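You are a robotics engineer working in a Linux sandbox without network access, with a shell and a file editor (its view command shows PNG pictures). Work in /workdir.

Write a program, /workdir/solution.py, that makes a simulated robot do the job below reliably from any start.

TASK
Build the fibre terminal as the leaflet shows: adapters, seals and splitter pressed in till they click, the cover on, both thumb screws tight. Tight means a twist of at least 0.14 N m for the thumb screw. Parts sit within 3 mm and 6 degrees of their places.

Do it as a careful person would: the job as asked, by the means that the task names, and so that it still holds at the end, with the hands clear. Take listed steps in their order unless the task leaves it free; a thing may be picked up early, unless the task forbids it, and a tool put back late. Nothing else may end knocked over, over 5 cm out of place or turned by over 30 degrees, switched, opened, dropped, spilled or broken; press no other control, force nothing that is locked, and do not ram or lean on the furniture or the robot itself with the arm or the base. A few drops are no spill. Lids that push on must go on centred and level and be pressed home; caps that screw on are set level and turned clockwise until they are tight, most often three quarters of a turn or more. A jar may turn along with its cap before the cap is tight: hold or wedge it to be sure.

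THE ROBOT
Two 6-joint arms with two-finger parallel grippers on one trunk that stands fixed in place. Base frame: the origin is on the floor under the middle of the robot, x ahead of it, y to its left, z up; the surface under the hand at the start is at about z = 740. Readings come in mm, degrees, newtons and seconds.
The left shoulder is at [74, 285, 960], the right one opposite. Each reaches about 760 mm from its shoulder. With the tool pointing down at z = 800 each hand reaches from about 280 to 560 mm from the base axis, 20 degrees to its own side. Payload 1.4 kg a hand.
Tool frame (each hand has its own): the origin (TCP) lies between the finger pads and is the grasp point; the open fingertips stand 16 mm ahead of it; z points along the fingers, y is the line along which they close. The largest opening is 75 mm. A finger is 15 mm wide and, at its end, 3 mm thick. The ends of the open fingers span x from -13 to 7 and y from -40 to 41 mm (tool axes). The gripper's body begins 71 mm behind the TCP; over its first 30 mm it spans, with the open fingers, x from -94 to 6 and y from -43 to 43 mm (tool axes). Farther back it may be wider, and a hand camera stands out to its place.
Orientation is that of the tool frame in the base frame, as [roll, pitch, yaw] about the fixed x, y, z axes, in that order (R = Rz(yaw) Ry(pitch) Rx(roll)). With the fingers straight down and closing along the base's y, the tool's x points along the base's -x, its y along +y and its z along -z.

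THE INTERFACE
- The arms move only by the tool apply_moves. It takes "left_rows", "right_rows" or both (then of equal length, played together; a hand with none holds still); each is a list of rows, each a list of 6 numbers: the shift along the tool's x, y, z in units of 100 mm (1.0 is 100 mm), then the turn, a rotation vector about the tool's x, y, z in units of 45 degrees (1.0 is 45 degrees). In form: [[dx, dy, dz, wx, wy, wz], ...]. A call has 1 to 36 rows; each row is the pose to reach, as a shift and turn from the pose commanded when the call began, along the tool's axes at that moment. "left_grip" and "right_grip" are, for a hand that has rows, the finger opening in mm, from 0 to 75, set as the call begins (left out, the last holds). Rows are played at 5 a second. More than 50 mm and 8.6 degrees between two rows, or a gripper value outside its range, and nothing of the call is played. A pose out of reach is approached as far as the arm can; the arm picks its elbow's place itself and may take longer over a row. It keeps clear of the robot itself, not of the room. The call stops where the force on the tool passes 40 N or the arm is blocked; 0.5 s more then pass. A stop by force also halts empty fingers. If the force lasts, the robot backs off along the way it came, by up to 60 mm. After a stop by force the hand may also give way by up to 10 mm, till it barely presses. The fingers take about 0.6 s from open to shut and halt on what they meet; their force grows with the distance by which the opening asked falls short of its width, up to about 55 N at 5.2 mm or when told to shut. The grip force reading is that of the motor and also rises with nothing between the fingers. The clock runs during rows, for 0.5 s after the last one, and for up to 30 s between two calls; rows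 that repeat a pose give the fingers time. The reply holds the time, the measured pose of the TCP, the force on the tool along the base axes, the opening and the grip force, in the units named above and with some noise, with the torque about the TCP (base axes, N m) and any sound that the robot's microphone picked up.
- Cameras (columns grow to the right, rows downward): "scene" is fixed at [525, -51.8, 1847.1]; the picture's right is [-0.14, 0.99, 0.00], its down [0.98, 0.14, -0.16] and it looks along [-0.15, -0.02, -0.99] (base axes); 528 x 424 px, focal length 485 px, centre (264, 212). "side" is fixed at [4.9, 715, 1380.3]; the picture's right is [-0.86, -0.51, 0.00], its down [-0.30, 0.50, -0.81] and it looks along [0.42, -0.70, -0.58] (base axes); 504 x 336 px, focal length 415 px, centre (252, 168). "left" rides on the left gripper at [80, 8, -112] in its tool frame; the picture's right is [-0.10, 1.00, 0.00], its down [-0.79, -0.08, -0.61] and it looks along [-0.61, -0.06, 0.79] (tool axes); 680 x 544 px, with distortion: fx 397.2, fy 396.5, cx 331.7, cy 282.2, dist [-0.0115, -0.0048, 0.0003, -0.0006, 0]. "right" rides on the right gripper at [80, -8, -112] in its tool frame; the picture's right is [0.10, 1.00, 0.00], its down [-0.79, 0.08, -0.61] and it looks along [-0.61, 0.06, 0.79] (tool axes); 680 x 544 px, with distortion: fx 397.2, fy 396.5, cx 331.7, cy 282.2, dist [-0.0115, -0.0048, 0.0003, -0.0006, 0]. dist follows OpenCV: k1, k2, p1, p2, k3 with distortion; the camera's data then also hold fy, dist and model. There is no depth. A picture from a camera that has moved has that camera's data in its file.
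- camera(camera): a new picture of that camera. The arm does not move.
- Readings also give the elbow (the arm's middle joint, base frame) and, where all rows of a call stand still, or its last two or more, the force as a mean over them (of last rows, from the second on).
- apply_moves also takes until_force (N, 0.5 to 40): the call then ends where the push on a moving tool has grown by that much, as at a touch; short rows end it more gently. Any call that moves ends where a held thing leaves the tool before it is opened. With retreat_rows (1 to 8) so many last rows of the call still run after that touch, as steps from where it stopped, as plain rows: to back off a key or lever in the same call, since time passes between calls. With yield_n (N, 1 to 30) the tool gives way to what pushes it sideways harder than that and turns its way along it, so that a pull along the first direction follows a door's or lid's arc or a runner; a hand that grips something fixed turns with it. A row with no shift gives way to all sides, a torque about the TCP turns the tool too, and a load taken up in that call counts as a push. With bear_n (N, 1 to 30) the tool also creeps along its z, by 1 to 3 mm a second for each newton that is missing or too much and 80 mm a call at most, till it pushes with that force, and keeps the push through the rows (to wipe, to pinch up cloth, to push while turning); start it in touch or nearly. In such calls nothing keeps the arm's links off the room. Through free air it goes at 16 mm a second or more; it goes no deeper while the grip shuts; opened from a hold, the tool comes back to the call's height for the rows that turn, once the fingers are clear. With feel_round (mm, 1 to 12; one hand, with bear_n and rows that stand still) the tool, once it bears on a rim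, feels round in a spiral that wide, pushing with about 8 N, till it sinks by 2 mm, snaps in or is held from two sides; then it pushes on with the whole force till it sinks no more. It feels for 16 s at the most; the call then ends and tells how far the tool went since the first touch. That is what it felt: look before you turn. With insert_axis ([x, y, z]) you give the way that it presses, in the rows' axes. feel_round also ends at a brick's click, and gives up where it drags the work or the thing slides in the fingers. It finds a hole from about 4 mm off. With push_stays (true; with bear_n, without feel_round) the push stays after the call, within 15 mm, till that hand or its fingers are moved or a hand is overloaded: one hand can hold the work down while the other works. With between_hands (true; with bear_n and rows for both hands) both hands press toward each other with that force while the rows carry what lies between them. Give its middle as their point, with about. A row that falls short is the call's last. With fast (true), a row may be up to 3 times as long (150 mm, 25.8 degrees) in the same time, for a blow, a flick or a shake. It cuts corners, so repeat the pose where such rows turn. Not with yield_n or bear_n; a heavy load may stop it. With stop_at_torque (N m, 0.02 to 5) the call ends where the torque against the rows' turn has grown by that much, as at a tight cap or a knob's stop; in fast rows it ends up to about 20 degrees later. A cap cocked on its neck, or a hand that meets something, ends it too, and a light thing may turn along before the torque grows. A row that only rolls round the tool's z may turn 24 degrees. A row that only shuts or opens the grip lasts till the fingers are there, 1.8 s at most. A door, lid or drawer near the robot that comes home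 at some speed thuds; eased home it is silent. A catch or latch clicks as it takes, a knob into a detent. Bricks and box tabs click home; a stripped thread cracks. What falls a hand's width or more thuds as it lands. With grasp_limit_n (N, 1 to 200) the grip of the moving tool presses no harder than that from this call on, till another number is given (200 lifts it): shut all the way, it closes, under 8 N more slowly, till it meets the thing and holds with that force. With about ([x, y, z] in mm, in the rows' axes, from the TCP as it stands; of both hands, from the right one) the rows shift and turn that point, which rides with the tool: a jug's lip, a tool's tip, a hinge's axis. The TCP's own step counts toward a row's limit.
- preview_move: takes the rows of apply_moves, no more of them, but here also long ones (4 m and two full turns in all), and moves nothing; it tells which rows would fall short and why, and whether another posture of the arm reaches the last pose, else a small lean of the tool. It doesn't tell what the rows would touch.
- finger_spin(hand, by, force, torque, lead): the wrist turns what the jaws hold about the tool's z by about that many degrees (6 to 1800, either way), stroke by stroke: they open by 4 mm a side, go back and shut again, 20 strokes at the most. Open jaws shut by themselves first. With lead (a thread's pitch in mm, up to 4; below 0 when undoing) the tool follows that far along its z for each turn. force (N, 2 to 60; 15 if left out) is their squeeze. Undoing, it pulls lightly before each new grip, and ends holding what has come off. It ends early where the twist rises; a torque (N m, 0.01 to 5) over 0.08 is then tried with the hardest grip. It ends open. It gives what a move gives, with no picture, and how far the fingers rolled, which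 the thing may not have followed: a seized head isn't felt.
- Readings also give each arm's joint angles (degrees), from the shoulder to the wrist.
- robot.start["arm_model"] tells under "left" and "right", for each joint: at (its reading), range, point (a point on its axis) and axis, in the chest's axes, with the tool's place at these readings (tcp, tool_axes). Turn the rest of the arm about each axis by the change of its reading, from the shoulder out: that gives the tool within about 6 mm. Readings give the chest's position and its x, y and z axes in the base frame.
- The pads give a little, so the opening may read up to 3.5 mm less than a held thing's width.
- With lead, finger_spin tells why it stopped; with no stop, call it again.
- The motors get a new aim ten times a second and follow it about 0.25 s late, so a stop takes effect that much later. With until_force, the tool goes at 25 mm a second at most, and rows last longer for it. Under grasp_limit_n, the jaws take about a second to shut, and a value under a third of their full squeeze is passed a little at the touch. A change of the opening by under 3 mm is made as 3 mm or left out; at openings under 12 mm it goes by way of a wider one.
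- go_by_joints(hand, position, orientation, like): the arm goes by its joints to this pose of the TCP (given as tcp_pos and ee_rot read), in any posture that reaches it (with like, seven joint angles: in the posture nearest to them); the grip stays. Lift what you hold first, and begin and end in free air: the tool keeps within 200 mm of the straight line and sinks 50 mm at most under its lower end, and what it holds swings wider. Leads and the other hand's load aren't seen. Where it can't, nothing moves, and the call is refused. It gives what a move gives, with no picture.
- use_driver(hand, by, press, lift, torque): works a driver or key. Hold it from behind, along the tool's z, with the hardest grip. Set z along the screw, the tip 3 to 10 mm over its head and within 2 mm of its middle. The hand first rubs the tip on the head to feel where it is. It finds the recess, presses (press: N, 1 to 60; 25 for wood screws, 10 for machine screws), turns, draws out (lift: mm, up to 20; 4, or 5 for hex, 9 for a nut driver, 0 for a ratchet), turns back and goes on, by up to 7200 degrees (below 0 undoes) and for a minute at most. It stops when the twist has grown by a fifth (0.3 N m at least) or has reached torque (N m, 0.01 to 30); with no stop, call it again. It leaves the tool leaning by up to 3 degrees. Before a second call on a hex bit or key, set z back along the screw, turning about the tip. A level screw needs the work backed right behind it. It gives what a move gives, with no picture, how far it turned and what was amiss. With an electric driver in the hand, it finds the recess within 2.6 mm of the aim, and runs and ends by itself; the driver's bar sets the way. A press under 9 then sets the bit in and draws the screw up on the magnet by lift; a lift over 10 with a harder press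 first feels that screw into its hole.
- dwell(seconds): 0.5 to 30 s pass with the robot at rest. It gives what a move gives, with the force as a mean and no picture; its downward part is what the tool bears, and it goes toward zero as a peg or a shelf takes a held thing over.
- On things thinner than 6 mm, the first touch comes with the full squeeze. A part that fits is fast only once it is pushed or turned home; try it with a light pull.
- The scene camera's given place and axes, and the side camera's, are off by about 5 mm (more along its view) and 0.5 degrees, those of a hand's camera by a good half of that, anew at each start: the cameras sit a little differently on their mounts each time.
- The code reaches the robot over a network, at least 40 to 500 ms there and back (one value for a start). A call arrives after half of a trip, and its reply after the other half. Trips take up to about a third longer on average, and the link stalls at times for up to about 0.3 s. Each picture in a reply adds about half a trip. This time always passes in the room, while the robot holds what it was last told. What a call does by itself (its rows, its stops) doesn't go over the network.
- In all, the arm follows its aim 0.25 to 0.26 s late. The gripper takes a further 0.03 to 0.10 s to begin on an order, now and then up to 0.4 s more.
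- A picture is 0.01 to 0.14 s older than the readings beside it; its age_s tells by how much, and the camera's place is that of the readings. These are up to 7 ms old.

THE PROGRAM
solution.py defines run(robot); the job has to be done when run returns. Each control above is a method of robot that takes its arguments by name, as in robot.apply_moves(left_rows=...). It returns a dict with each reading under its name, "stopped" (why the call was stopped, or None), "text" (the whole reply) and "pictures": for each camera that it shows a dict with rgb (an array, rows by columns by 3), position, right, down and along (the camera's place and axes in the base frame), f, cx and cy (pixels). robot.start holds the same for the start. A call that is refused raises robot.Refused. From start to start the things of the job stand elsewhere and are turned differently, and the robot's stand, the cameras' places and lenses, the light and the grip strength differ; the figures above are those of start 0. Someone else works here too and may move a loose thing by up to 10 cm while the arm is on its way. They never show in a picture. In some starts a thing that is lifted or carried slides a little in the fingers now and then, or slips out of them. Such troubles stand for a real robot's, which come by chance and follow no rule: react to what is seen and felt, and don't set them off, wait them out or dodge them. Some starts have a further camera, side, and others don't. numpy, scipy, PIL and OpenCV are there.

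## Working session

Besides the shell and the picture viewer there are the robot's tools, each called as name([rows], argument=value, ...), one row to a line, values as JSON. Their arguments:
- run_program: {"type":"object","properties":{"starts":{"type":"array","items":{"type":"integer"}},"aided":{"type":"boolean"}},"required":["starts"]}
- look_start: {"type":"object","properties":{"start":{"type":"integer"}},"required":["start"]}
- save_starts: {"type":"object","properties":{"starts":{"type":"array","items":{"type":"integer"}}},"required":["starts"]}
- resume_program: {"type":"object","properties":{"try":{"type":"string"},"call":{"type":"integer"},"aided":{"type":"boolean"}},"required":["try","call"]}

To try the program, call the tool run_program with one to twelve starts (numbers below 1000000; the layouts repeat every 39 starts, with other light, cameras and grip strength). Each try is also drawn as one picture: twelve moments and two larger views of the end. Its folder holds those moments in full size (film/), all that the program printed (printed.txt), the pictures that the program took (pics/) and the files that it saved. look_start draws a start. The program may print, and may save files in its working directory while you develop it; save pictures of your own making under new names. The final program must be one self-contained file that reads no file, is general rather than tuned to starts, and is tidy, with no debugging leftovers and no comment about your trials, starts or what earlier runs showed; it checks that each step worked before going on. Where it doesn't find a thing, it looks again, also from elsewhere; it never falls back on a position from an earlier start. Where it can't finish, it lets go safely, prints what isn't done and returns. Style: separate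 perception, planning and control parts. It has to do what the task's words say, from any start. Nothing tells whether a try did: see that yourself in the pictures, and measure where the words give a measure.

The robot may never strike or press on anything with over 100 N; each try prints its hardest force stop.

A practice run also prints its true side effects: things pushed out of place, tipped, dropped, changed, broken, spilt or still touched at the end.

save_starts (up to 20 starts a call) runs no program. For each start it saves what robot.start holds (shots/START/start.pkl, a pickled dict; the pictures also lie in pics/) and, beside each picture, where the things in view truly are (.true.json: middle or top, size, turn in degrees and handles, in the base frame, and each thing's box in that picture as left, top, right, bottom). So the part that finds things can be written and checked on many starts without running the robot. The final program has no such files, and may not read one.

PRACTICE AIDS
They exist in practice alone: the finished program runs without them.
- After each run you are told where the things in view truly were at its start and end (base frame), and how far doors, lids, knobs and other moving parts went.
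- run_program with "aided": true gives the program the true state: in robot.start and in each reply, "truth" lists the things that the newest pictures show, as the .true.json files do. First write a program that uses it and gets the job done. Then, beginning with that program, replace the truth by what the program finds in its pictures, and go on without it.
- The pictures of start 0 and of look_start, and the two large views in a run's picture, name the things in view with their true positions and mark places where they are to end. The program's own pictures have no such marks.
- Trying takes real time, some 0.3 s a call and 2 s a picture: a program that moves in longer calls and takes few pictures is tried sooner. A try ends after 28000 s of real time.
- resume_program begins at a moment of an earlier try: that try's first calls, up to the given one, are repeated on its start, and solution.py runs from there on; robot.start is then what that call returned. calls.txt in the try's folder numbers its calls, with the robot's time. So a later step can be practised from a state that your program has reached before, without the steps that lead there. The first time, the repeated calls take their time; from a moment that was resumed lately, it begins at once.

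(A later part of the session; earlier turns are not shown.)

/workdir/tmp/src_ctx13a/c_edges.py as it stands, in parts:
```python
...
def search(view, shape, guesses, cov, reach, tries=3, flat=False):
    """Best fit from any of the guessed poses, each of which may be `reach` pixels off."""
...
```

```bash
cd /workdir && md5sum solution.py runs/046_start140/solution.py
grep -n "STEPS" -A12 src/d_things.py | head -60; grep -n "class Seat" -A45 src/d_things.py
```

```text
d1511071983417120b72f989d8caa49f  solution.py
d1511071983417120b72f989d8caa49f  runs/046_start140/solution.py
297:STEPS = (
298-    [Seat(ADAPTER, shift(x, -65, 27.5), 9.5, 32, True, (1.0, 0.42), 15, 10.8, 2.4) for x in SLOTS],
299-    [Seat(SEAL, shift(x, 68.5, 20.4), 16.6, 32, True, (1.4, 0.9), 20, 7, 4.8) for x in NOTCHES],
300-    [Seat(CAPSULE, shift(34, -14, 4), 8, 8)],
301-    [Seat(SPOOL, shift(-24, -14, 4.3), 17.6, 4)],
302-    [Seat(SPLITTER, shift(0, 36, 5.8), 5.1, 32, True, (1.0, 0.42), 4, 35, 2.2)],
303-    [Seat(DECK, shift(0, 0, 23.4), 13.6, 4)],
304-    [Seat(COVER, shift(0, 0, 30.5), 6.5, 8, play=(0.9, 1.5), aside=3.0)],
305-    [Seat(SCREW, shift(x, 0, 32), 10, 4) for x in POSTS],
306-)
307-
308-
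309-def seats_of(kind):
310:    return next(step for step in STEPS if step[0].kind is kind)
311-
312-
313-@lru_cache(maxsize=4)
314-def built_shape(seats, unchecked=()):
315-    """The case with its parts in these seats, or the cover once it is on; and that shape's place in the case's frame.
316-
317-    Parts that have play, and unchecked ones, only hide what is behind them.
318-    """
319-    lid = next((seat for seat in seats if seat.kind is COVER), None)
320-    shape, place = (cover_shape(), lid.place) if lid else (case_shape(), np.eye(4))
321-    for seat in (*seats[seats.index(lid) + 1 if lid else 0:], *unchecked):
322-        firm = (seat.clicks or seat.kind is DECK) and seat not in unchecked
270:class Seat:
271-    """Where a part belongs in the case, and how it goes in.
272-
273-    mouth: the height over the seat at which the part enters. play: by how much it may miss it in x and y.
274-    push: the hardest push that it is given, in N.
275-    lead, toe, inset: it enters leaning by so many degrees, with the point so far along its -x first,
276-    and that point so far inside the mouth's end.
277-    aside: it enters so far along the case's y, where it has more room, and is slid home once it is in.
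278-    """
279-    kind: Kind
280-    place: np.ndarray
281-    mouth: float
282-    push: float
283-    clicks: bool = False
284-    play: tuple = (1.1, 1.1)
285-    lead: float = 0.0
286-    toe: float = 0.0
287-    inset: float = 0.0
288-    aside: float = 0.0
289-
290-    def admits(self, shifts):
291-        """Whether a part is home whose corners are shifted by so much from their places."""
292-        low = shifts[:, 2].max() < (1.8 if self.clicks else 0.55 * self.mouth)
293-        return low and (not self.aside or shifts[:, 1].mean() < 2.5)
294-
295-
296-# The leaflet's steps, in their order.
297-STEPS = (
298-    [Seat(ADAPTER, shift(x, -65, 27.5), 9.5, 32, True, (1.0, 0.42), 15, 10.8, 2.4) for x in SLOTS],
299-    [Seat(SEAL, shift(x, 68.5, 20.4), 16.6, 32, True, (1.4, 0.9), 20, 7, 4.8) for x in NOTCHES],
300-    [Seat(CAPSULE, shift(34, -14, 4), 8, 8)],
301-    [Seat(SPOOL, shift(-24, -14, 4.3), 17.6, 4)],
302-    [Seat(SPLITTER, shift(0, 36, 5.8), 5.1, 32, True, (1.0, 0.42), 4, 35, 2.2)],
303-    [Seat(DECK, shift(0, 0, 23.4), 13.6, 4)],
304-    [Seat(COVER, shift(0, 0, 30.5), 6.5, 8, play=(0.9, 1.5), aside=3.0)],
305-    [Seat(SCREW, shift(x, 0, 32), 10, 4) for x in POSTS],
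306-)
307-
308-
309-def seats_of(kind):
310-    return next(step for step in STEPS if step[0].kind is kind)
311-
312-
313-@lru_cache(maxsize=4)
314-def built_shape(seats, unchecked=()):
315-    """The case with its parts in these seats, or the cover once it is on; and that shape's place in the case's frame.
```

View /workdir/runs/046_start140/film.png

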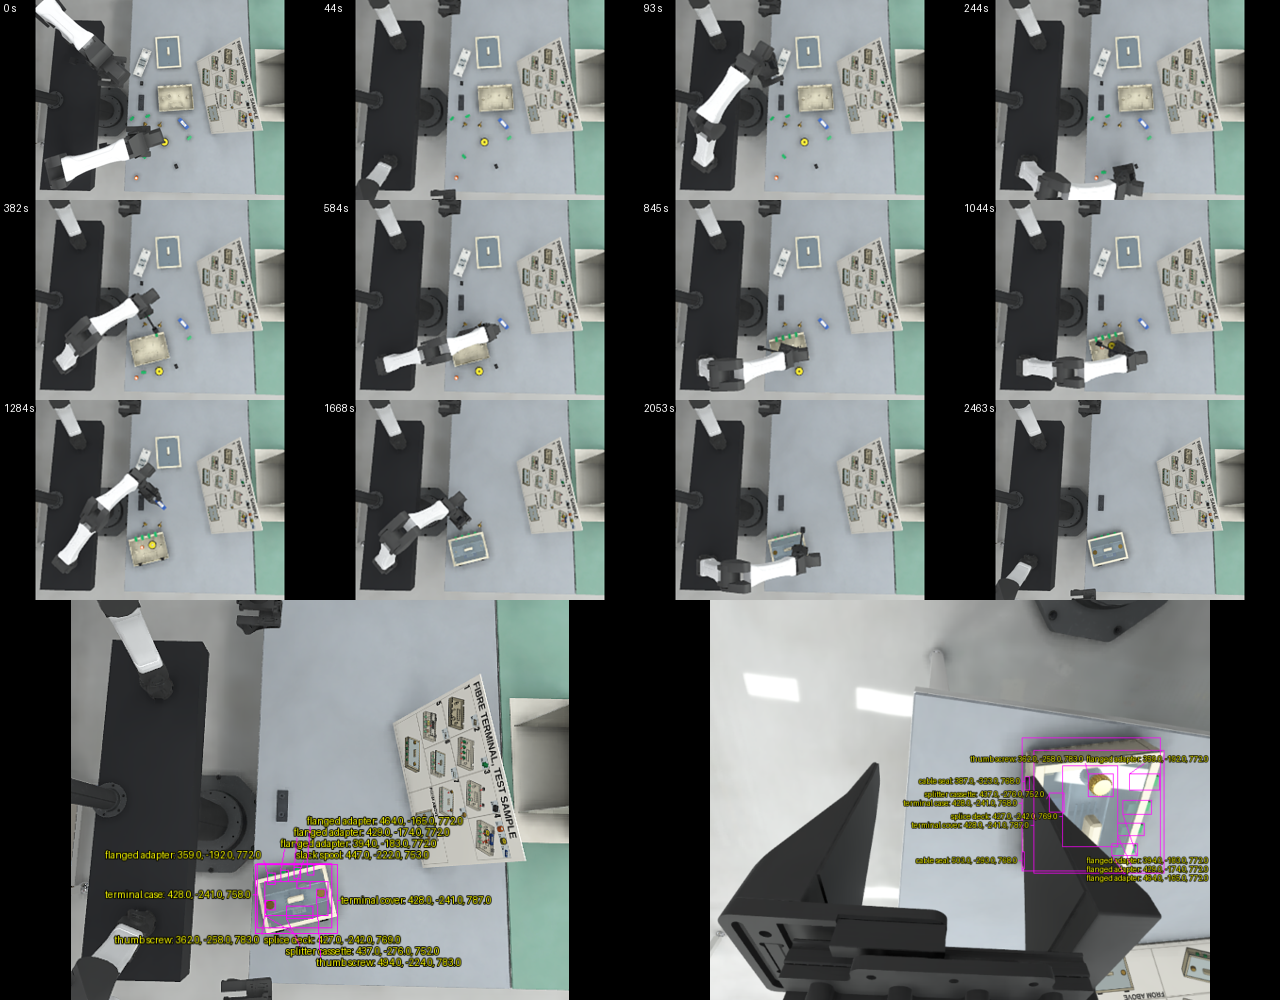

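```bash
cd /workdir && cat > tmp/measure.py <<'EOF'
import numpy as np
# x,y,yaw : case | spool | capsule | deck | cover | 4 adapters | 2 seals | splitter | 2 screws
D={
129:"421,34,-96 410,59,0 404,2,0 422,34,-96 422,33,-96 351,-13,84 363,94,-96 359,59,84 355,23,-96 483,-34,84 496,86,-96 457,30,-96 429,101,0 414,-34,0",
130:"455,-113,107 476,-132,0 458,-77,0 455,-113,107 455,-114,-72 512,-77,-73 533,-145,107 523,-111,107 501,-42,107 408,-191,-73 372,-76,107 421,-124,107 476,-178,0 435,-48,0",
131:"402,-96,-92 388,-72,0 386,-130,0 401,-97,88 402,-96,-92 336,-112,-92 339,-40,-92 337,-76,-92 335,-148,88 472,-39,88 468,-159,-92 438,-98,-92 399,-164,0 404,-28,0",
132:"475,-321,91 490,-345,0 489,-287,0 475,-320,91 475,-321,91 540,-266,-89 540,-302,-89 541,-374,91 541,-338,-89 408,-382,-89 406,-262,-89 439,-322,91 476,-389,0 474,-253,0",
133:"433,-126,-28 405,-127,0 456,-155,0 432,-125,-29 433,-126,152 449,-209,151 354,-157,151 386,-175,-29 417,-192,-29 518,-95,-29 413,-37,151 450,-94,-28 373,-94,0 492,-159,0",
134:"439,-19,-78 420,2,0 432,-55,0 439,-19,102 439,-19,102 379,-50,-78 386,-85,102 372,-15,102 364,20,102 518,-64,-78 493,54,102 474,-12,-78 425,47,0 453,-86,0",
136:"402,-23,-105 395,3,0 380,-53,0 402,-23,75 403,-23,-105 326,-58,75 345,11,75 354,46,-105 335,-24,-105 453,-99,-105 484,17,74 437,-33,75 384,-89,0 420,42,0",
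137:"357,-110,-91 343,-86,0 342,-144,0 356,-110,-91 357,-110,-91 292,-127,89 293,-55,89 292,-91,89 291,-163,89 424,-171,-91 426,-51,-91 393,-111,-91 358,-42,0 355,-178,0",
138:"437,-60,90 451,-84,0 451,-26,0 437,-60,90 438,-60,-90 502,-114,-90 502,-78,-90 502,-6,91 502,-42,90 368,-1,-89 369,-121,-90 401,-60,-89 437,-128,0 437,8,0",
139:"409,-299,-104 402,-272,0 388,-328,0 409,-300,-105 409,-299,-104 342,-301,75 360,-231,-104 333,-335,76 351,-266,-105 461,-374,-104 491,-258,76 444,-308,-104 393,-365,0 426,-233,0",
140:"428,-241,-165 447,-222,0 392,-236,0 427,-242,-165 428,-241,15 359,-192,-166 394,-183,-166 429,-174,-166 464,-165,-165 503,-293,14 387,-323,-165 437,-276,-166 362,-258,0 494,-224,0",
141:"373,75,-90 359,99,0 359,41,0 373,75,90 373,74,90 309,129,90 308,93,-90 308,57,-90 308,21,-90 442,135,-90 441,15,90 409,75,-90 373,143,0 373,7,0"}
due=[[(-24,-14)],[(34,-14)],[(0,0)],[(0,0)]]+[[(x,-65) for x in(-54,-18,18,54)]]*4+[[(-60,68.5),(60,68.5)]]*2+[[(0,36)]]+[[(-68,0),(68,0)]]*2
round_=[0,1,11,12]
for s,t in D.items():
    a=np.array([[float(v) for v in p.split(',')] for p in t.split()]);c,p=a[0],a[1:]
    r=np.radians(c[2]);R=np.array([[np.cos(r),-np.sin(r)],[np.sin(r),np.cos(r)]]);loc=(p[:,:2]-c[:2])@R
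    off=[np.linalg.norm(np.array(d)-l,axis=1).min() for d,l in zip(due,loc)]
    ang=[abs((q-c[2]+90)%180-90) for k,q in enumerate(p[:,2]) if k not in round_]
    print(s,'worst off %.1f mm, worst turn %.0f deg'%(max(off),max(ang)))
EOF
python tmp/measure.py; grep -n "^SLOTS\|^NOTCHES\|^POSTS\|SLOTS," solution.py | head; grep -n -i "DEV\b\|trace(\|checkpoint\|open(\|truth\|pickle\|trial" solution.py | head; python -m pyflakes solution.py 2>&1 | head -3
```

```text
129 worst off 1.4 mm, worst turn 0 deg
130 worst off 1.1 mm, worst turn 1 deg
131 worst off 1.4 mm, worst turn 0 deg
132 worst off 1.0 mm, worst turn 0 deg
133 worst off 1.5 mm, worst turn 1 deg
134 worst off 0.7 mm, worst turn 0 deg
136 worst off 1.1 mm, worst turn 1 deg
137 worst off 1.0 mm, worst turn 0 deg
138 worst off 1.1 mm, worst turn 1 deg
139 worst off 1.2 mm, worst turn 1 deg
140 worst off 1.5 mm, worst turn 1 deg
141 worst off 1.0 mm, worst turn 0 deg
495:SLOTS, NOTCHES, POSTS = (-54, -18, 18, 54), (-60, 60), (-68, 68)
517:    notched_wall(shape, SLOTS, 6.8, 27, -70, -60)
542:    for centre, side in itertools.product(SLOTS, (-1, 1)):
1474:        doubt = np.sqrt(np.trace(cov[:3, :3]))
python3.13: No module named pyflakes
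```

run_program(starts=[142,143,145,147,150,151])

```text
start 142: the program ran to its end; ended at 2525 s after 1391 calls; force stops 0; side effects: none; picture: runs/047_start142/film.png
truly, at the start (base frame, mm): terminal case middle [620.0, -26.0, 758.0], turned -90.0 degrees; slack spool middle [635.0, -458.0, 749.0], turned 155.0 degrees; desiccant capsule middle [586.0, -257.0, 749.0], turned -114.0 degrees; splice deck middle [477.0, 161.0, 746.0], turned 82.0 degrees; terminal cover middle [716.0, 241.0, 757.0], turned 80.0 degrees; flanged adapter middle [611.0, -335.0, 745.0], turned 165.0 degrees; flanged adapter middle [474.0, -122.0, 745.0], turned 76.0 degrees; flanged adapter middle [650.0, -219.0, 745.0], turned 34.0 degrees; flanged adapter middle [401.0, -128.0, 745.0], turned 64.0 degrees; cable seal middle [485.0, -293.0, 746.0], turned 54.0 degrees; cable seal middle [412.0, -181.0, 746.0], turned 89.0 degrees; splitter cassette middle [501.0, -344.0, 748.0], turned 178.0 degrees; thumb screw middle [522.0, 309.0, 750.0], turned -129.0 degrees; thumb screw middle [424.0, -377.0, 750.0], turned 75.0 degrees; screw holder middle [430.0, -40.0, 749.0], turned -90.0 degrees
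truly, at the end (base frame, mm): terminal case middle [451.0, -328.0, 758.0], turned -91.0 degrees; slack spool middle [437.0, -303.0, 753.0], turned -51.0 degrees; desiccant capsule middle [437.0, -362.0, 753.0], turned -84.0 degrees; splice deck middle [451.0, -327.0, 769.0], turned -91.0 degrees; terminal cover middle [451.0, -328.0, 787.0], turned 89.0 degrees; flanged adapter middle [386.0, -345.0, 772.0], turned 90.0 degrees; flanged adapter middle [386.0, -309.0, 772.0], turned -91.0 degrees; flanged adapter middle [385.0, -381.0, 772.0], turned -90.0 degrees; flanged adapter middle [386.0, -273.0, 772.0], turned -91.0 degrees; cable seal middle [519.0, -389.0, 768.0], turned -91.0 degrees; splitter cassette middle [487.0, -328.0, 752.0], turned 90.0 degrees; thumb screw middle [452.0, -260.0, 783.0], turned 1.0 degrees; thumb screw middle [450.0, -396.0, 783.0], turned -1.0 degrees
Recovering: the right arm stopped short: stopped in row 5 (right hand): the held thing left the tool; the commanded pose is now the measured one.
Recovering: the right arm stopped short: stopped in row 5 (right hand): the held thing left the tool; the commanded pose is now the measured one.
A thumb screw is tight, at about 0.29 N m.
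A thumb screw is tight, at about 0.36 N m.
The terminal is built.

start 143: the program ran to its end; ended at 2166 s after 1441 calls; force stops 0; side effects: none; picture: runs/047_start143/film.png
truly, at the start (base frame, mm): terminal case middle [506.0, 64.0, 758.0], turned 113.0 degrees; slack spool middle [498.0, -207.0, 749.0], turned -54.0 degrees; desiccant capsule middle [700.0, -278.0, 749.0], turned -16.0 degrees; splice deck middle [419.0, 353.0, 746.0], turned 112.0 degrees; terminal cover middle [594.0, 327.0, 757.0], turned 91.0 degrees; flanged adapter middle [428.0, -225.0, 745.0], turned -164.0 degrees; flanged adapter middle [588.0, -133.0, 745.0], turned -41.0 degrees; flanged adapter middle [404.0, -334.0, 745.0], turned -144.0 degrees; flanged adapter middle [482.0, -119.0, 745.0], turned 66.0 degrees; cable seal middle [287.0, 216.0, 746.0], turned -157.0 degrees; cable seal middle [405.0, -114.0, 746.0], turned -104.0 degrees; splitter cassette middle [565.0, -392.0, 748.0], turned -109.0 degrees; thumb screw middle [325.0, -286.0, 750.0], turned 148.0 degrees; thumb screw middle [300.0, -145.0, 750.0], turned 172.0 degrees; screw holder middle [330.0, 10.0, 749.0], turned -90.0 degrees
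truly, at the end (base frame, mm): terminal case middle [405.0, 130.0, 758.0], turned -14.0 degrees; slack spool middle [379.0, 123.0, 753.0], turned 12.0 degrees; desiccant capsule middle [435.0, 108.0, 753.0], turned 135.0 degrees; splice deck middle [405.0, 130.0, 769.0], turned -14.0 degrees; terminal cover middle [405.0, 130.0, 787.0], turned 166.0 degrees; flanged adapter middle [372.0, 71.0, 772.0], turned 166.0 degrees; flanged adapter middle [442.0, 54.0, 772.0], turned -14.0 degrees; flanged adapter middle [337.0, 80.0, 772.0], turned 166.0 degrees; flanged adapter middle [407.0, 63.0, 772.0], turned -14.0 degrees; cable seal middle [363.0, 211.0, 768.0], turned -14.0 degrees; cable seal middle [480.0, 182.0, 768.0], turned -14.0 degrees; splitter cassette middle [414.0, 165.0, 752.0], turned -14.0 degrees; thumb screw middle [471.0, 114.0, 783.0], turned -12.0 degrees; thumb screw middle [339.0, 147.0, 783.0], turned -41.0 degrees; orange test plug middle [459.0, 732.0, 745.0], turned -180.0 degrees
A thumb screw is tight, at about 0.32 N m.
A thumb screw is tight, at about 0.34 N m.
The terminal is built.

start 145: the program ran to its end; ended at 2234 s after 1461 calls; force stops 0; side effects: none; picture: runs/047_start145/film.png
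truly, at the start (base frame, mm): terminal case middle [584.0, 28.0, 758.0], turned -47.0 degrees; slack spool middle [416.0, -254.0, 749.0], turned 97.0 degrees; desiccant capsule middle [652.0, -206.0, 749.0], turned 61.0 degrees; splice deck middle [414.0, 410.0, 746.0], turned -74.0 degrees; terminal cover middle [619.0, 309.0, 757.0], turned 77.0 degrees; flanged adapter middle [435.0, 149.0, 745.0], turned -126.0 degrees; flanged adapter middle [541.0, -254.0, 745.0], turned -5.0 degrees; flanged adapter middle [431.0, -131.0, 745.0], turned 72.0 degrees; flanged adapter middle [374.0, -91.0, 745.0], turned 138.0 degrees; cable seal middle [438.0, 91.0, 746.0], turned -163.0 degrees; cable seal middle [402.0, -345.0, 746.0], turned 71.0 degrees; splitter cassette middle [514.0, -192.0, 748.0], turned -175.0 degrees; thumb screw middle [415.0, -25.0, 750.0], turned 53.0 degrees; thumb screw middle [335.0, 219.0, 750.0], turned -165.0 degrees; screw holder middle [380.0, 60.0, 749.0], turned -90.0 degrees
truly, at the end (base frame, mm): terminal case middle [414.0, -103.0, 758.0], turned -78.0 degrees; slack spool middle [395.0, -83.0, 753.0], turned 53.0 degrees; desiccant capsule middle [408.0, -140.0, 753.0], turned -120.0 degrees; splice deck middle [414.0, -103.0, 769.0], turned 103.0 degrees; terminal cover middle [414.0, -103.0, 787.0], turned -78.0 degrees; flanged adapter middle [362.0, -170.0, 772.0], turned 102.0 degrees; flanged adapter middle [347.0, -100.0, 772.0], turned 102.0 degrees; flanged adapter middle [355.0, -135.0, 772.0], turned 102.0 degrees; flanged adapter middle [339.0, -64.0, 772.0], turned 102.0 degrees; cable seal middle [494.0, -147.0, 768.0], turned 102.0 degrees; splitter cassette middle [449.0, -96.0, 752.0], turned -78.0 degrees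; thumb screw middle [429.0, -170.0, 783.0], turned 151.0 degrees; thumb screw middle [399.0, -37.0, 783.0], turned -59.0 degrees; orange test plug middle [509.0, 782.0, 745.0], turned -180.0 degrees; screw holder middle [380.0, 60.0, 749.0], turned -90.0 degrees
Recovering: the spool does not enter its seat.
A thumb screw is tight, at about 0.29 N m.
A thumb screw is tight, at about 0.29 N m.
The terminal is built.

start 147: the program ran to its end; ended at 1947 s after 1201 calls; force stops 0; side effects: none; picture: runs/047_start147/film.png
truly, at the start (base frame, mm): terminal case middle [471.0, 108.0, 758.0], turned -175.0 degrees; slack spool middle [621.0, -44.0, 749.0], turned -146.0 degrees; desiccant capsule middle [541.0, -128.0, 749.0], turned -78.0 degrees; splice deck middle [383.0, 382.0, 746.0], turned -86.0 degrees; terminal cover middle [549.0, 337.0, 757.0], turned 97.0 degrees; flanged adapter middle [305.0, -301.0, 745.0], turned -176.0 degrees; flanged adapter middle [481.0, -178.0, 745.0], turned -103.0 degrees; flanged adapter middle [610.0, 108.0, 745.0], turned 80.0 degrees; flanged adapter middle [482.0, -308.0, 745.0], turned 146.0 degrees; cable seal middle [342.0, -205.0, 746.0], turned 28.0 degrees; cable seal middle [580.0, -199.0, 746.0], turned 1.0 degrees; splitter cassette middle [502.0, -51.0, 748.0], turned -82.0 degrees; thumb screw middle [335.0, 210.0, 750.0], turned -134.0 degrees; thumb screw middle [362.0, -105.0, 750.0], turned 136.0 degrees; screw holder middle [330.0, 110.0, 749.0], turned -90.0 degrees
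truly, at the end (base frame, mm): terminal case middle [415.0, -44.0, 758.0], turned 134.0 degrees; slack spool middle [442.0, -51.0, 753.0], turned 47.0 degrees; desiccant capsule middle [401.0, -9.0, 753.0], turned -48.0 degrees; splice deck middle [415.0, -43.0, 769.0], turned 134.0 degrees; terminal cover middle [415.0, -43.0, 787.0], turned 134.0 degrees; flanged adapter middle [424.0, 40.0, 772.0], turned -46.0 degrees; flanged adapter middle [474.0, -12.0, 772.0], turned 134.0 degrees; flanged adapter middle [499.0, -37.0, 772.0], turned -46.0 degrees; flanged adapter middle [449.0, 14.0, 772.0], turned -46.0 degrees; cable seal middle [408.0, -135.0, 768.0], turned -46.0 degrees; cable seal middle [324.0, -49.0, 768.0], turned -46.0 degrees; splitter cassette middle [389.0, -69.0, 752.0], turned 134.0 degrees; thumb screw middle [462.0, -93.0, 783.0], turned 152.0 degrees; thumb screw middle [368.0, 5.0, 783.0], turned -56.0 degrees; screw holder middle [330.0, 110.0, 749.0], turned -90.0 degrees; red test plug middle [315.0, 832.0, 745.0], turned -180.0 degrees
A thumb screw is tight, at about 0.29 N m.
A thumb screw is tight, at about 0.31 N m.
The terminal is built.

start 150: the program ran to its end; ended at 1822 s after 1140 calls; force stops 0; side effects: none; picture: runs/047_start150/film.png
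truly, at the start (base frame, mm): terminal case middle [475.0, -26.0, 758.0], turned -173.0 degrees; slack spool middle [290.0, -502.0, 749.0], turned -109.0 degrees; desiccant capsule middle [367.0, -213.0, 749.0], turned 97.0 degrees; splice deck middle [305.0, 115.0, 746.0], turned -88.0 degrees; terminal cover middle [479.0, 260.0, 757.0], turned 122.0 degrees; flanged adapter middle [576.0, -360.0, 745.0], turned -115.0 degrees; flanged adapter middle [396.0, -318.0, 745.0], turned 33.0 degrees; flanged adapter middle [376.0, -461.0, 745.0], turned -167.0 degrees; flanged adapter middle [309.0, -239.0, 745.0], turned 77.0 degrees; cable seal middle [431.0, -170.0, 746.0], turned 176.0 degrees; cable seal middle [628.0, -277.0, 746.0], turned 63.0 degrees; splitter cassette middle [255.0, -258.0, 748.0], turned -84.0 degrees; thumb screw middle [446.0, -282.0, 750.0], turned -150.0 degrees; thumb screw middle [353.0, -366.0, 750.0], turned -92.0 degrees; screw holder middle [280.0, -90.0, 749.0], turned -90.0 degrees
truly, at the end (base frame, mm): terminal case middle [417.0, -88.0, 758.0], turned 120.0 degrees; slack spool middle [441.0, -102.0, 753.0], turned 40.0 degrees; desiccant capsule middle [412.0, -52.0, 753.0], turned -157.0 degrees; splice deck middle [418.0, -88.0, 769.0], turned -60.0 degrees; terminal cover middle [417.0, -88.0, 787.0], turned 120.0 degrees; flanged adapter middle [464.0, -40.0, 772.0], turned 120.0 degrees; flanged adapter middle [482.0, -72.0, 772.0], turned 119.0 degrees; flanged adapter middle [500.0, -103.0, 772.0], turned -60.0 degrees; flanged adapter middle [446.0, -9.0, 772.0], turned -60.0 degrees; cable seal middle [328.0, -70.0, 768.0], turned -60.0 degrees; cable seal middle [387.0, -174.0, 768.0], turned -61.0 degrees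; splitter cassette middle [386.0, -106.0, 752.0], turned -61.0 degrees; thumb screw middle [451.0, -147.0, 783.0], turned 168.0 degrees; thumb screw middle [383.0, -29.0, 783.0], turned 14.0 degrees; screw holder middle [280.0, -90.0, 749.0], turned -90.0 degrees
A thumb screw is tight, at about 0.35 N m.
A thumb screw is tight, at about 0.32 N m.
The terminal is built.

start 151: the program ran to its end; ended at 2294 s after 1341 calls; force stops 0; side effects: none; picture: runs/047_start151/film.png
truly, at the start (base frame, mm): terminal case middle [491.0, -78.0, 758.0], turned -11.0 degrees; slack spool middle [444.0, -320.0, 749.0], turned 32.0 degrees; desiccant capsule middle [739.0, -332.0, 749.0], turned 104.0 degrees; splice deck middle [436.0, 92.0, 746.0], turned 3.0 degrees; terminal cover middle [469.0, 244.0, 757.0], turned -175.0 degrees; flanged adapter middle [353.0, -315.0, 745.0], turned -76.0 degrees; flanged adapter middle [576.0, -236.0, 745.0], turned 105.0 degrees; flanged adapter middle [577.0, -363.0, 745.0], turned -37.0 degrees; flanged adapter middle [643.0, -366.0, 745.0], turned -136.0 degrees; cable seal middle [414.0, -428.0, 746.0], turned -180.0 degrees; cable seal middle [330.0, -359.0, 746.0], turned 62.0 degrees; splitter cassette middle [344.0, -209.0, 748.0], turned -15.0 degrees; thumb screw middle [293.0, 69.0, 750.0], turned -178.0 degrees; thumb screw middle [593.0, -289.0, 750.0], turned -67.0 degrees; screw holder middle [330.0, -90.0, 749.0], turned -90.0 degrees
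truly, at the end (base frame, mm): terminal case middle [453.0, -102.0, 758.0], turned 105.0 degrees; slack spool middle [473.0, -121.0, 753.0], turned 61.0 degrees; desiccant capsule middle [457.0, -65.0, 753.0], turned 8.0 degrees; splice deck middle [453.0, -102.0, 769.0], turned 106.0 degrees; terminal cover middle [454.0, -102.0, 787.0], turned 105.0 degrees; flanged adapter middle [530.0, -137.0, 772.0], turned -75.0 degrees; flanged adapter middle [520.0, -102.0, 772.0], turned -75.0 degrees; flanged adapter middle [511.0, -67.0, 772.0], turned 105.0 degrees; flanged adapter middle [501.0, -33.0, 772.0], turned -75.0 degrees; cable seal middle [403.0, -178.0, 768.0], turned 106.0 degrees; cable seal middle [371.0, -62.0, 768.0], turned 105.0 degrees; splitter cassette middle [418.0, -111.0, 752.0], turned 105.0 degrees; thumb screw middle [435.0, -36.0, 783.0], turned -57.0 degrees; thumb screw middle [471.0, -167.0, 783.0], turned 157.0 degrees; screw holder middle [330.0, -90.0, 749.0], turned -90.0 degrees
Recovering: the left arm stopped short: stopped in row 5 (left hand): the held thing left the tool; the commanded pose is now the measured one.
Recovering: the left arm stopped short: stopped in row 6 (left hand): the held thing left the tool; the commanded pose is now the measured one.
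A thumb screw is tight, at about 0.28 N m.
A thumb screw is tight, at about 0.38 N m.
The terminal is built.
```

```bash
cd /workdir && md5sum solution.py runs/047_start142/solution.py
ls runs/047_start142/film; for s in 142 145; do ls runs/047_start$s/pics/*.png | wc -l; done; ls runs/047_start142/pics/*.png | tail -3
```

```text
d1511071983417120b72f989d8caa49f  solution.py
d1511071983417120b72f989d8caa49f  runs/047_start142/solution.py
00_0s.png
01_43s.png
02_102s.png
03_227s.png
04_386s.png
05_594s.png
06_856s.png
07_1056s.png
08_1302s.png
09_1691s.png
10_2083s.png
11_2525s.png
213
208
runs/047_start142/pics/990_right.png
runs/047_start142/pics/993_right.png
runs/047_start142/pics/999_right.png
```

View /workdir/runs/047_start142/film.png

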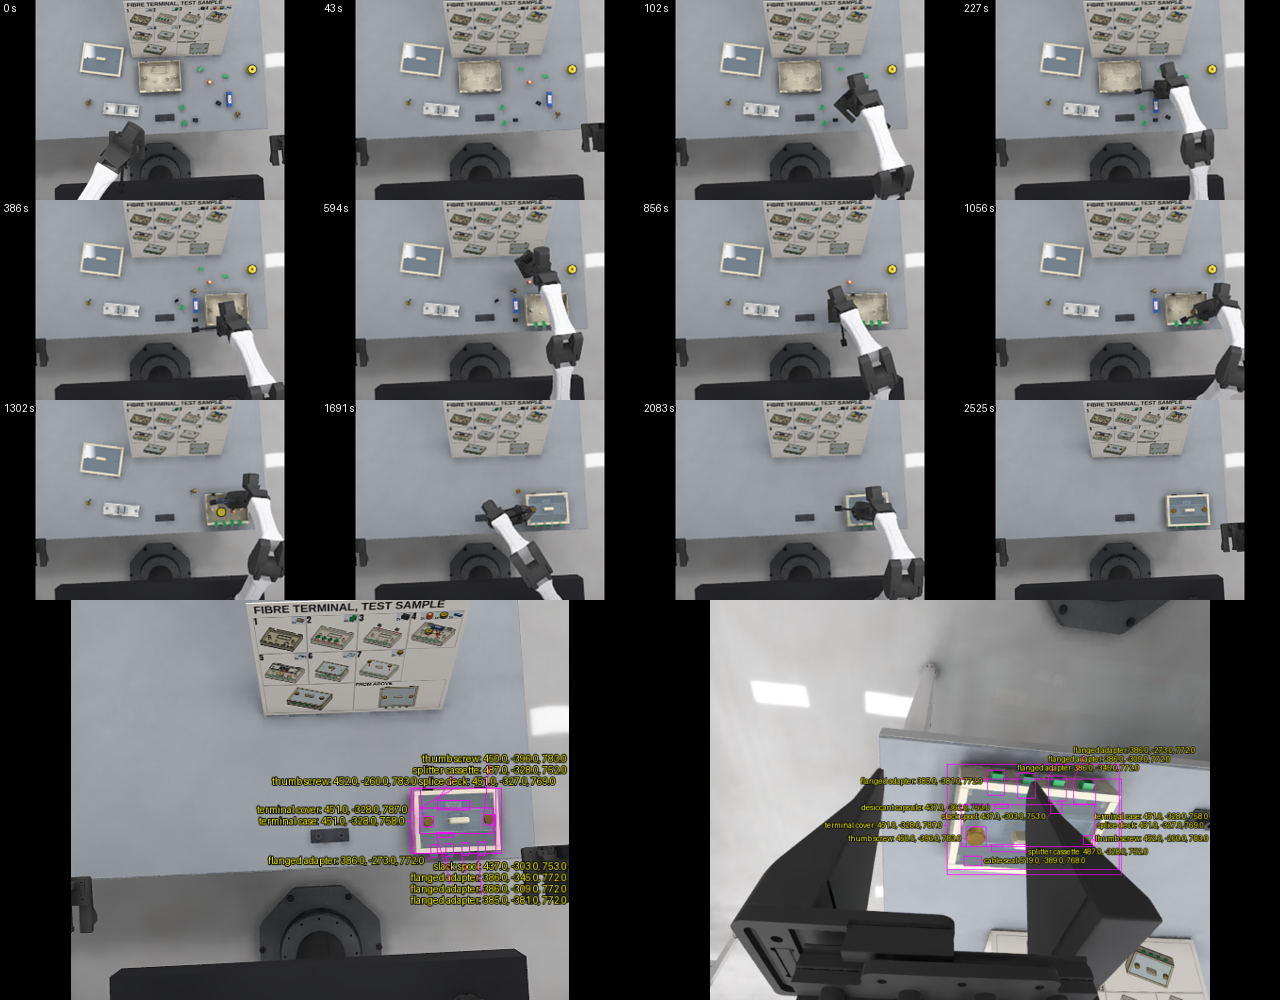

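View /workdir/runs/047_start145/film.png

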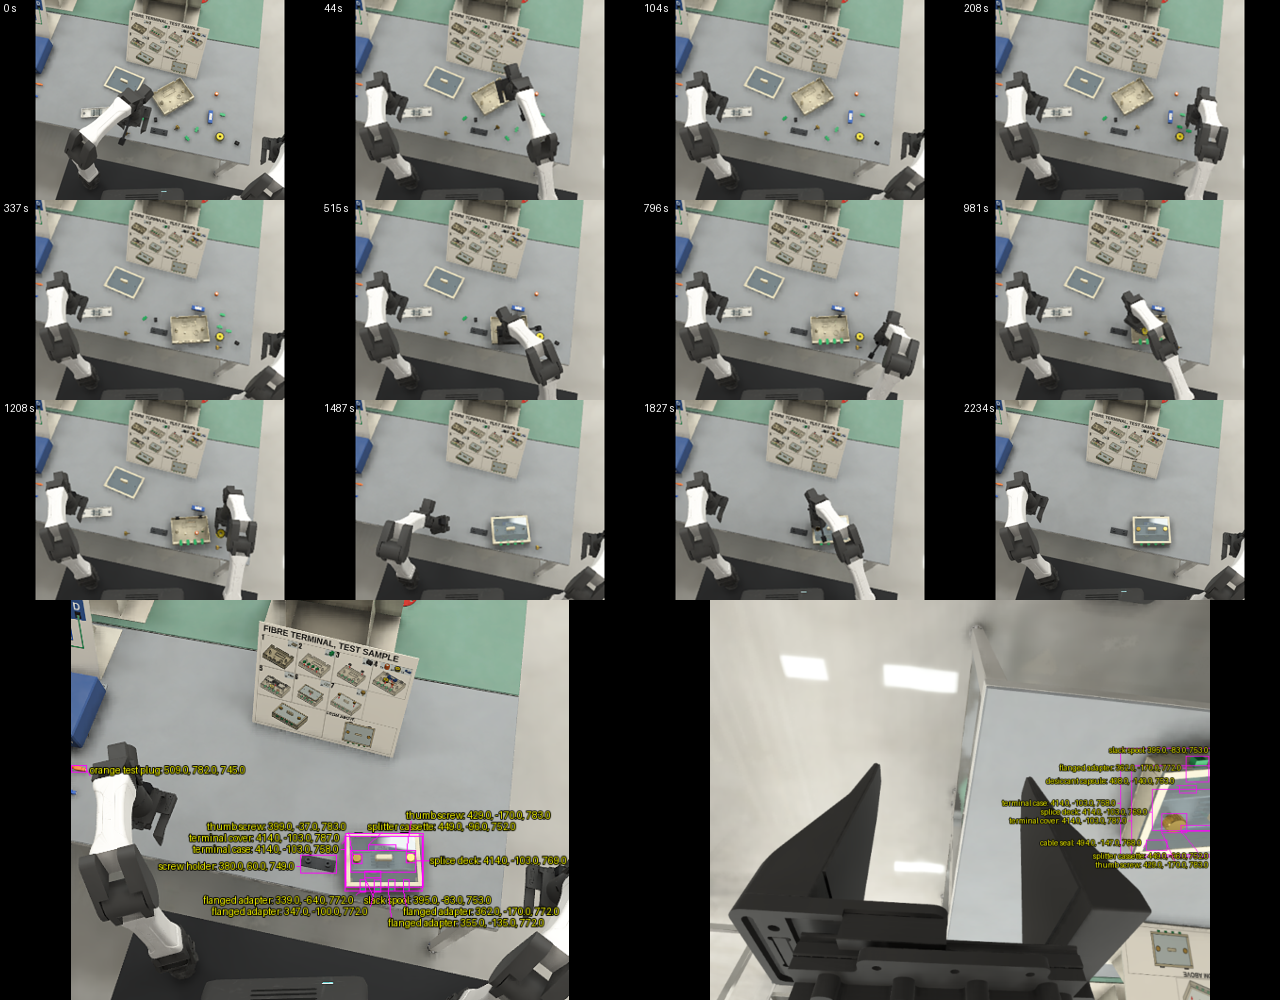

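```bash
cd /workdir && cat > tmp/sheet.py <<'EOF'
import sys,glob,cv2,numpy as np,re
run,t0,t1=sys.argv[1],float(sys.argv[2]),float(sys.argv[3])
T={int(l.split()[0]):float(l.split()[1]) for l in open(run+'/calls.txt')}
P=sorted((int(re.search(r'/(\d+)_\w+\.png',p).group(1)),p) for p in glob.glob(run+'/pics/*.png'))
P=[(n,p) for n,p in P if n in T and t0<=T[n]<=t1]
P=[P[i] for i in np.unique(np.linspace(0,len(P)-1,20).astype(int))]
tiles=[]
for n,p in P:
    im=cv2.resize(cv2.imread(p)[:470],(340,235));cv2.putText(im,'%d %ds'%(n,T[n]),(4,16),0,0.55,(0,0,255),2);tiles.append(im)
tiles+=[np.zeros_like(tiles[0])]*(-len(tiles)%4)
cv2.imwrite(sys.argv[4],np.vstack([np.hstack(tiles[i:i+4]) for i in range(0,len(tiles),4)]))
EOF
python tmp/sheet.py runs/047_start142 1150 1560 tmp/a.png; python tmp/sheet.py runs/047_start145 1100 1480 tmp/b.png
```

```text
(no output)
```

View /workdir/tmp/a.png

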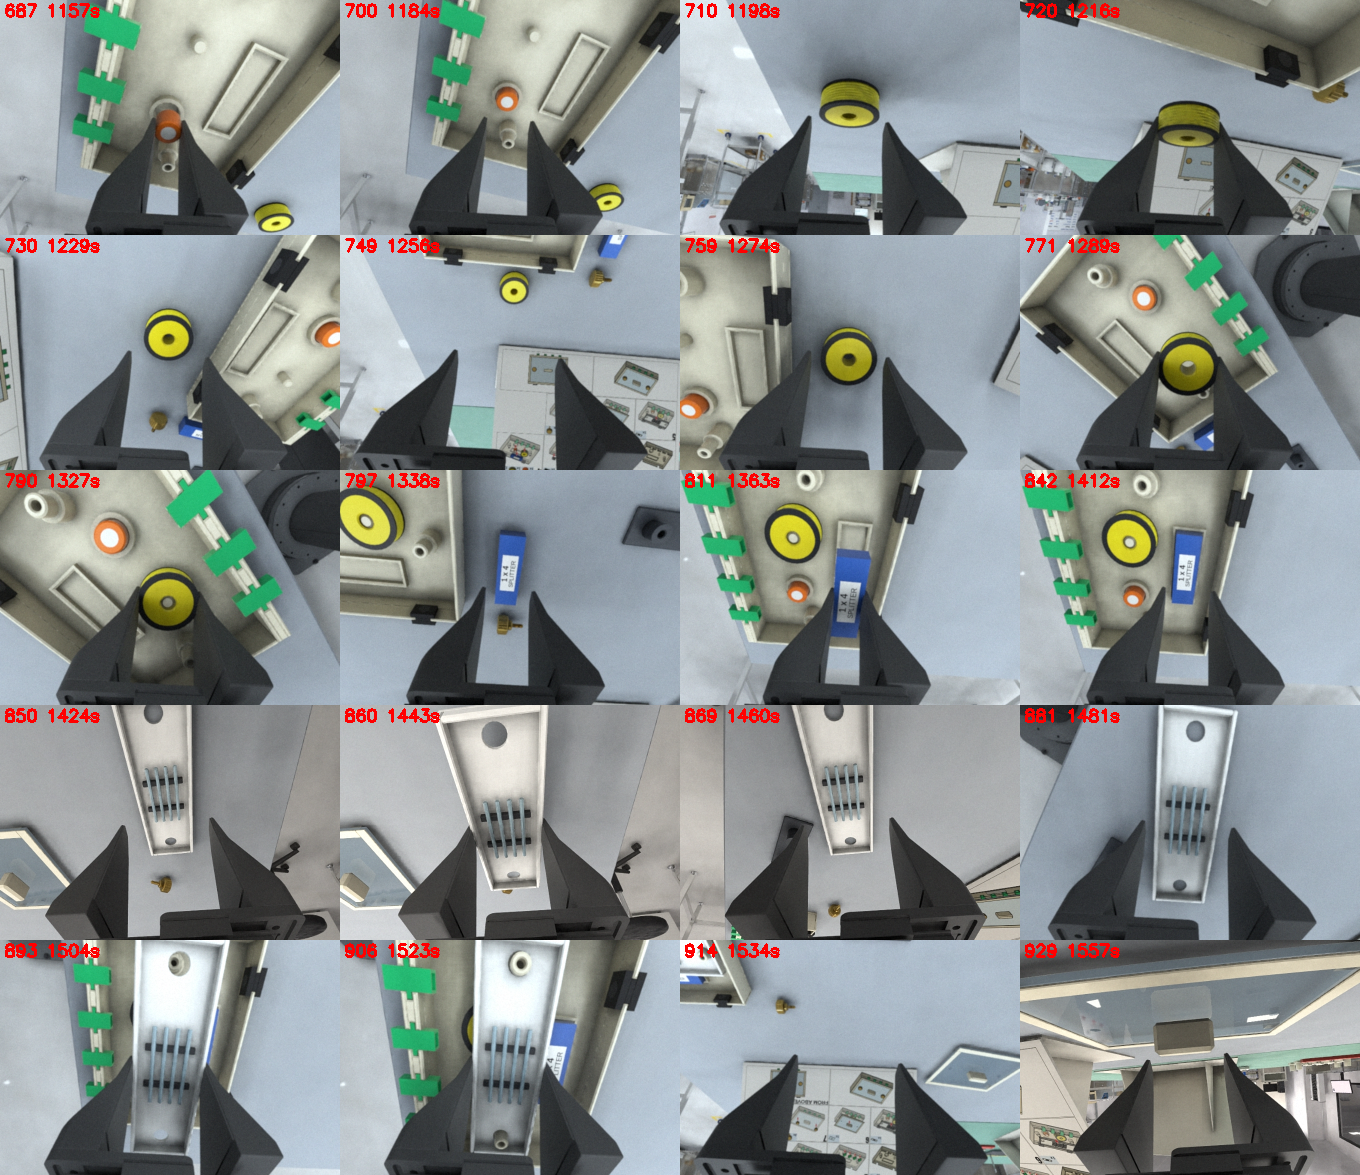

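View /workdir/tmp/b.png

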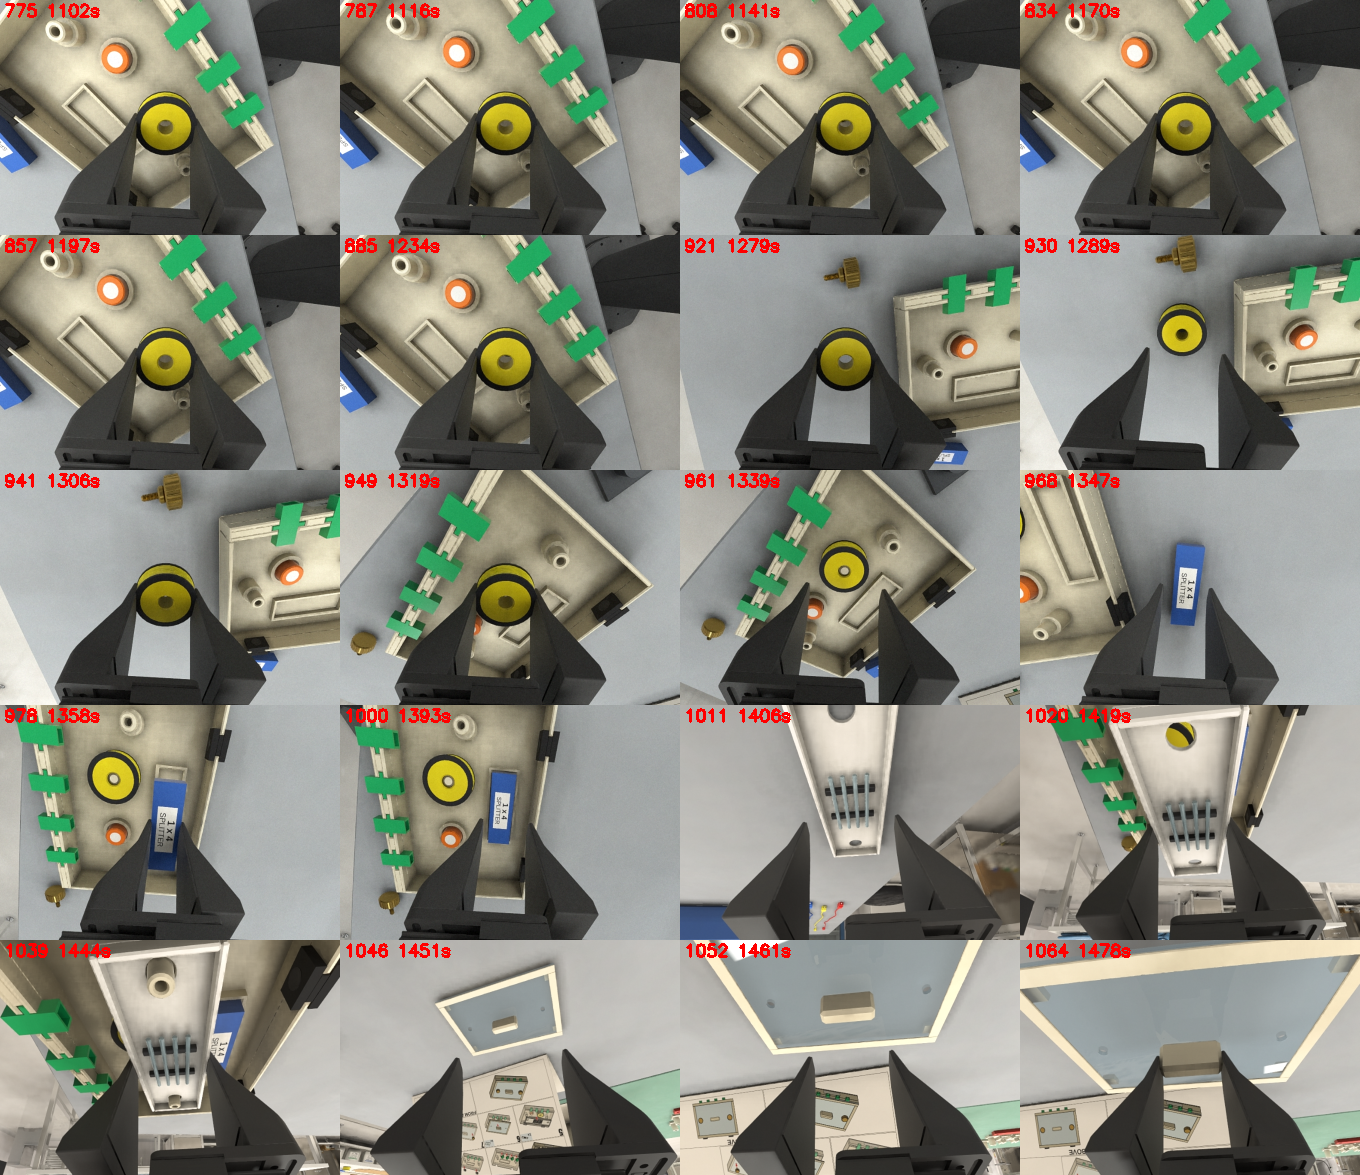

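```bash
cd /workdir && python - <<'EOF'
import re
t=open('tmp/measure.py').read()
new='''D={
142:"451,-328,-91 437,-303,0 437,-362,0 451,-327,-91 451,-328,89 386,-345,90 386,-309,-91 385,-381,-90 386,-273,-91 519,-389,-91 519,-389,-91 487,-328,90 452,-260,0 450,-396,0",
143:"405,130,-14 379,123,0 435,108,0 405,130,-14 405,130,166 372,71,166 442,54,-14 337,80,166 407,63,-14 363,211,-14 480,182,-14 414,165,-14 471,114,0 339,147,0",
145:"414,-103,-78 395,-83,0 408,-140,0 414,-103,103 414,-103,-78 362,-170,102 347,-100,102 355,-135,102 339,-64,102 494,-147,102 494,-147,102 449,-96,-78 429,-170,0 399,-37,0",
147:"415,-44,134 442,-51,0 401,-9,0 415,-43,134 415,-43,134 424,40,-46 474,-12,134 499,-37,-46 449,14,-46 408,-135,-46 324,-49,-46 389,-69,134 462,-93,0 368,5,0",
150:"417,-88,120 441,-102,0 412,-52,0 418,-88,-60 417,-88,120 464,-40,120 482,-72,119 500,-103,-60 446,-9,-60 328,-70,-60 387,-174,-61 386,-106,-61 451,-147,0 383,-29,0",
151:"453,-102,105 473,-121,0 457,-65,0 453,-102,106 454,-102,105 530,-137,-75 520,-102,-75 511,-67,105 501,-33,-75 403,-178,106 371,-62,105 418,-111,105 435,-36,0 471,-167,0"}
'''
exec(re.sub(r'D=\{.*?"\}\n',new,t,flags=re.S))
EOF
md5sum solution.py runs/04[567]_start*/solution.py | cut -c1-32 | sort | uniq -c
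cat runs/04[567]_start*/printed.txt | sed 's/the \(left\|right\) arm.*held thing left the tool.*/slip/; s/about 0\.[0-9]*/about x/' | sort | uniq -c
grep -l "held thing left" runs/04[567]_start*/printed.txt | wc -l; grep -l Recovering runs/04[567]_start*/printed.txt | wc -l
grep -ho "about 0\.[0-9]*" runs/04[567]_start*/printed.txt | sort | sed -n '1p;$p'
```

```text
142 worst off 1.0 mm, worst turn 1 deg
143 worst off 1.0 mm, worst turn 0 deg
145 worst off 1.2 mm, worst turn 1 deg
147 worst off 1.0 mm, worst turn 0 deg
150 worst off 1.0 mm, worst turn 1 deg
151 worst off 1.0 mm, worst turn 1 deg
     19 d1511071983417120b72f989d8caa49f
     36 A thumb screw is tight, at about x N m.
      6 Recovering: slip
      1 Recovering: something lies where the screw is to go.
      1 Recovering: something lies where the seal is to go.
      1 Recovering: something lies where the splitter is to go.
      1 Recovering: the fingers did not close on the seal as they should.
      2 Recovering: the spool does not enter its seat.
     18 The terminal is built.
4
7
about 0.28
about 0.38
```

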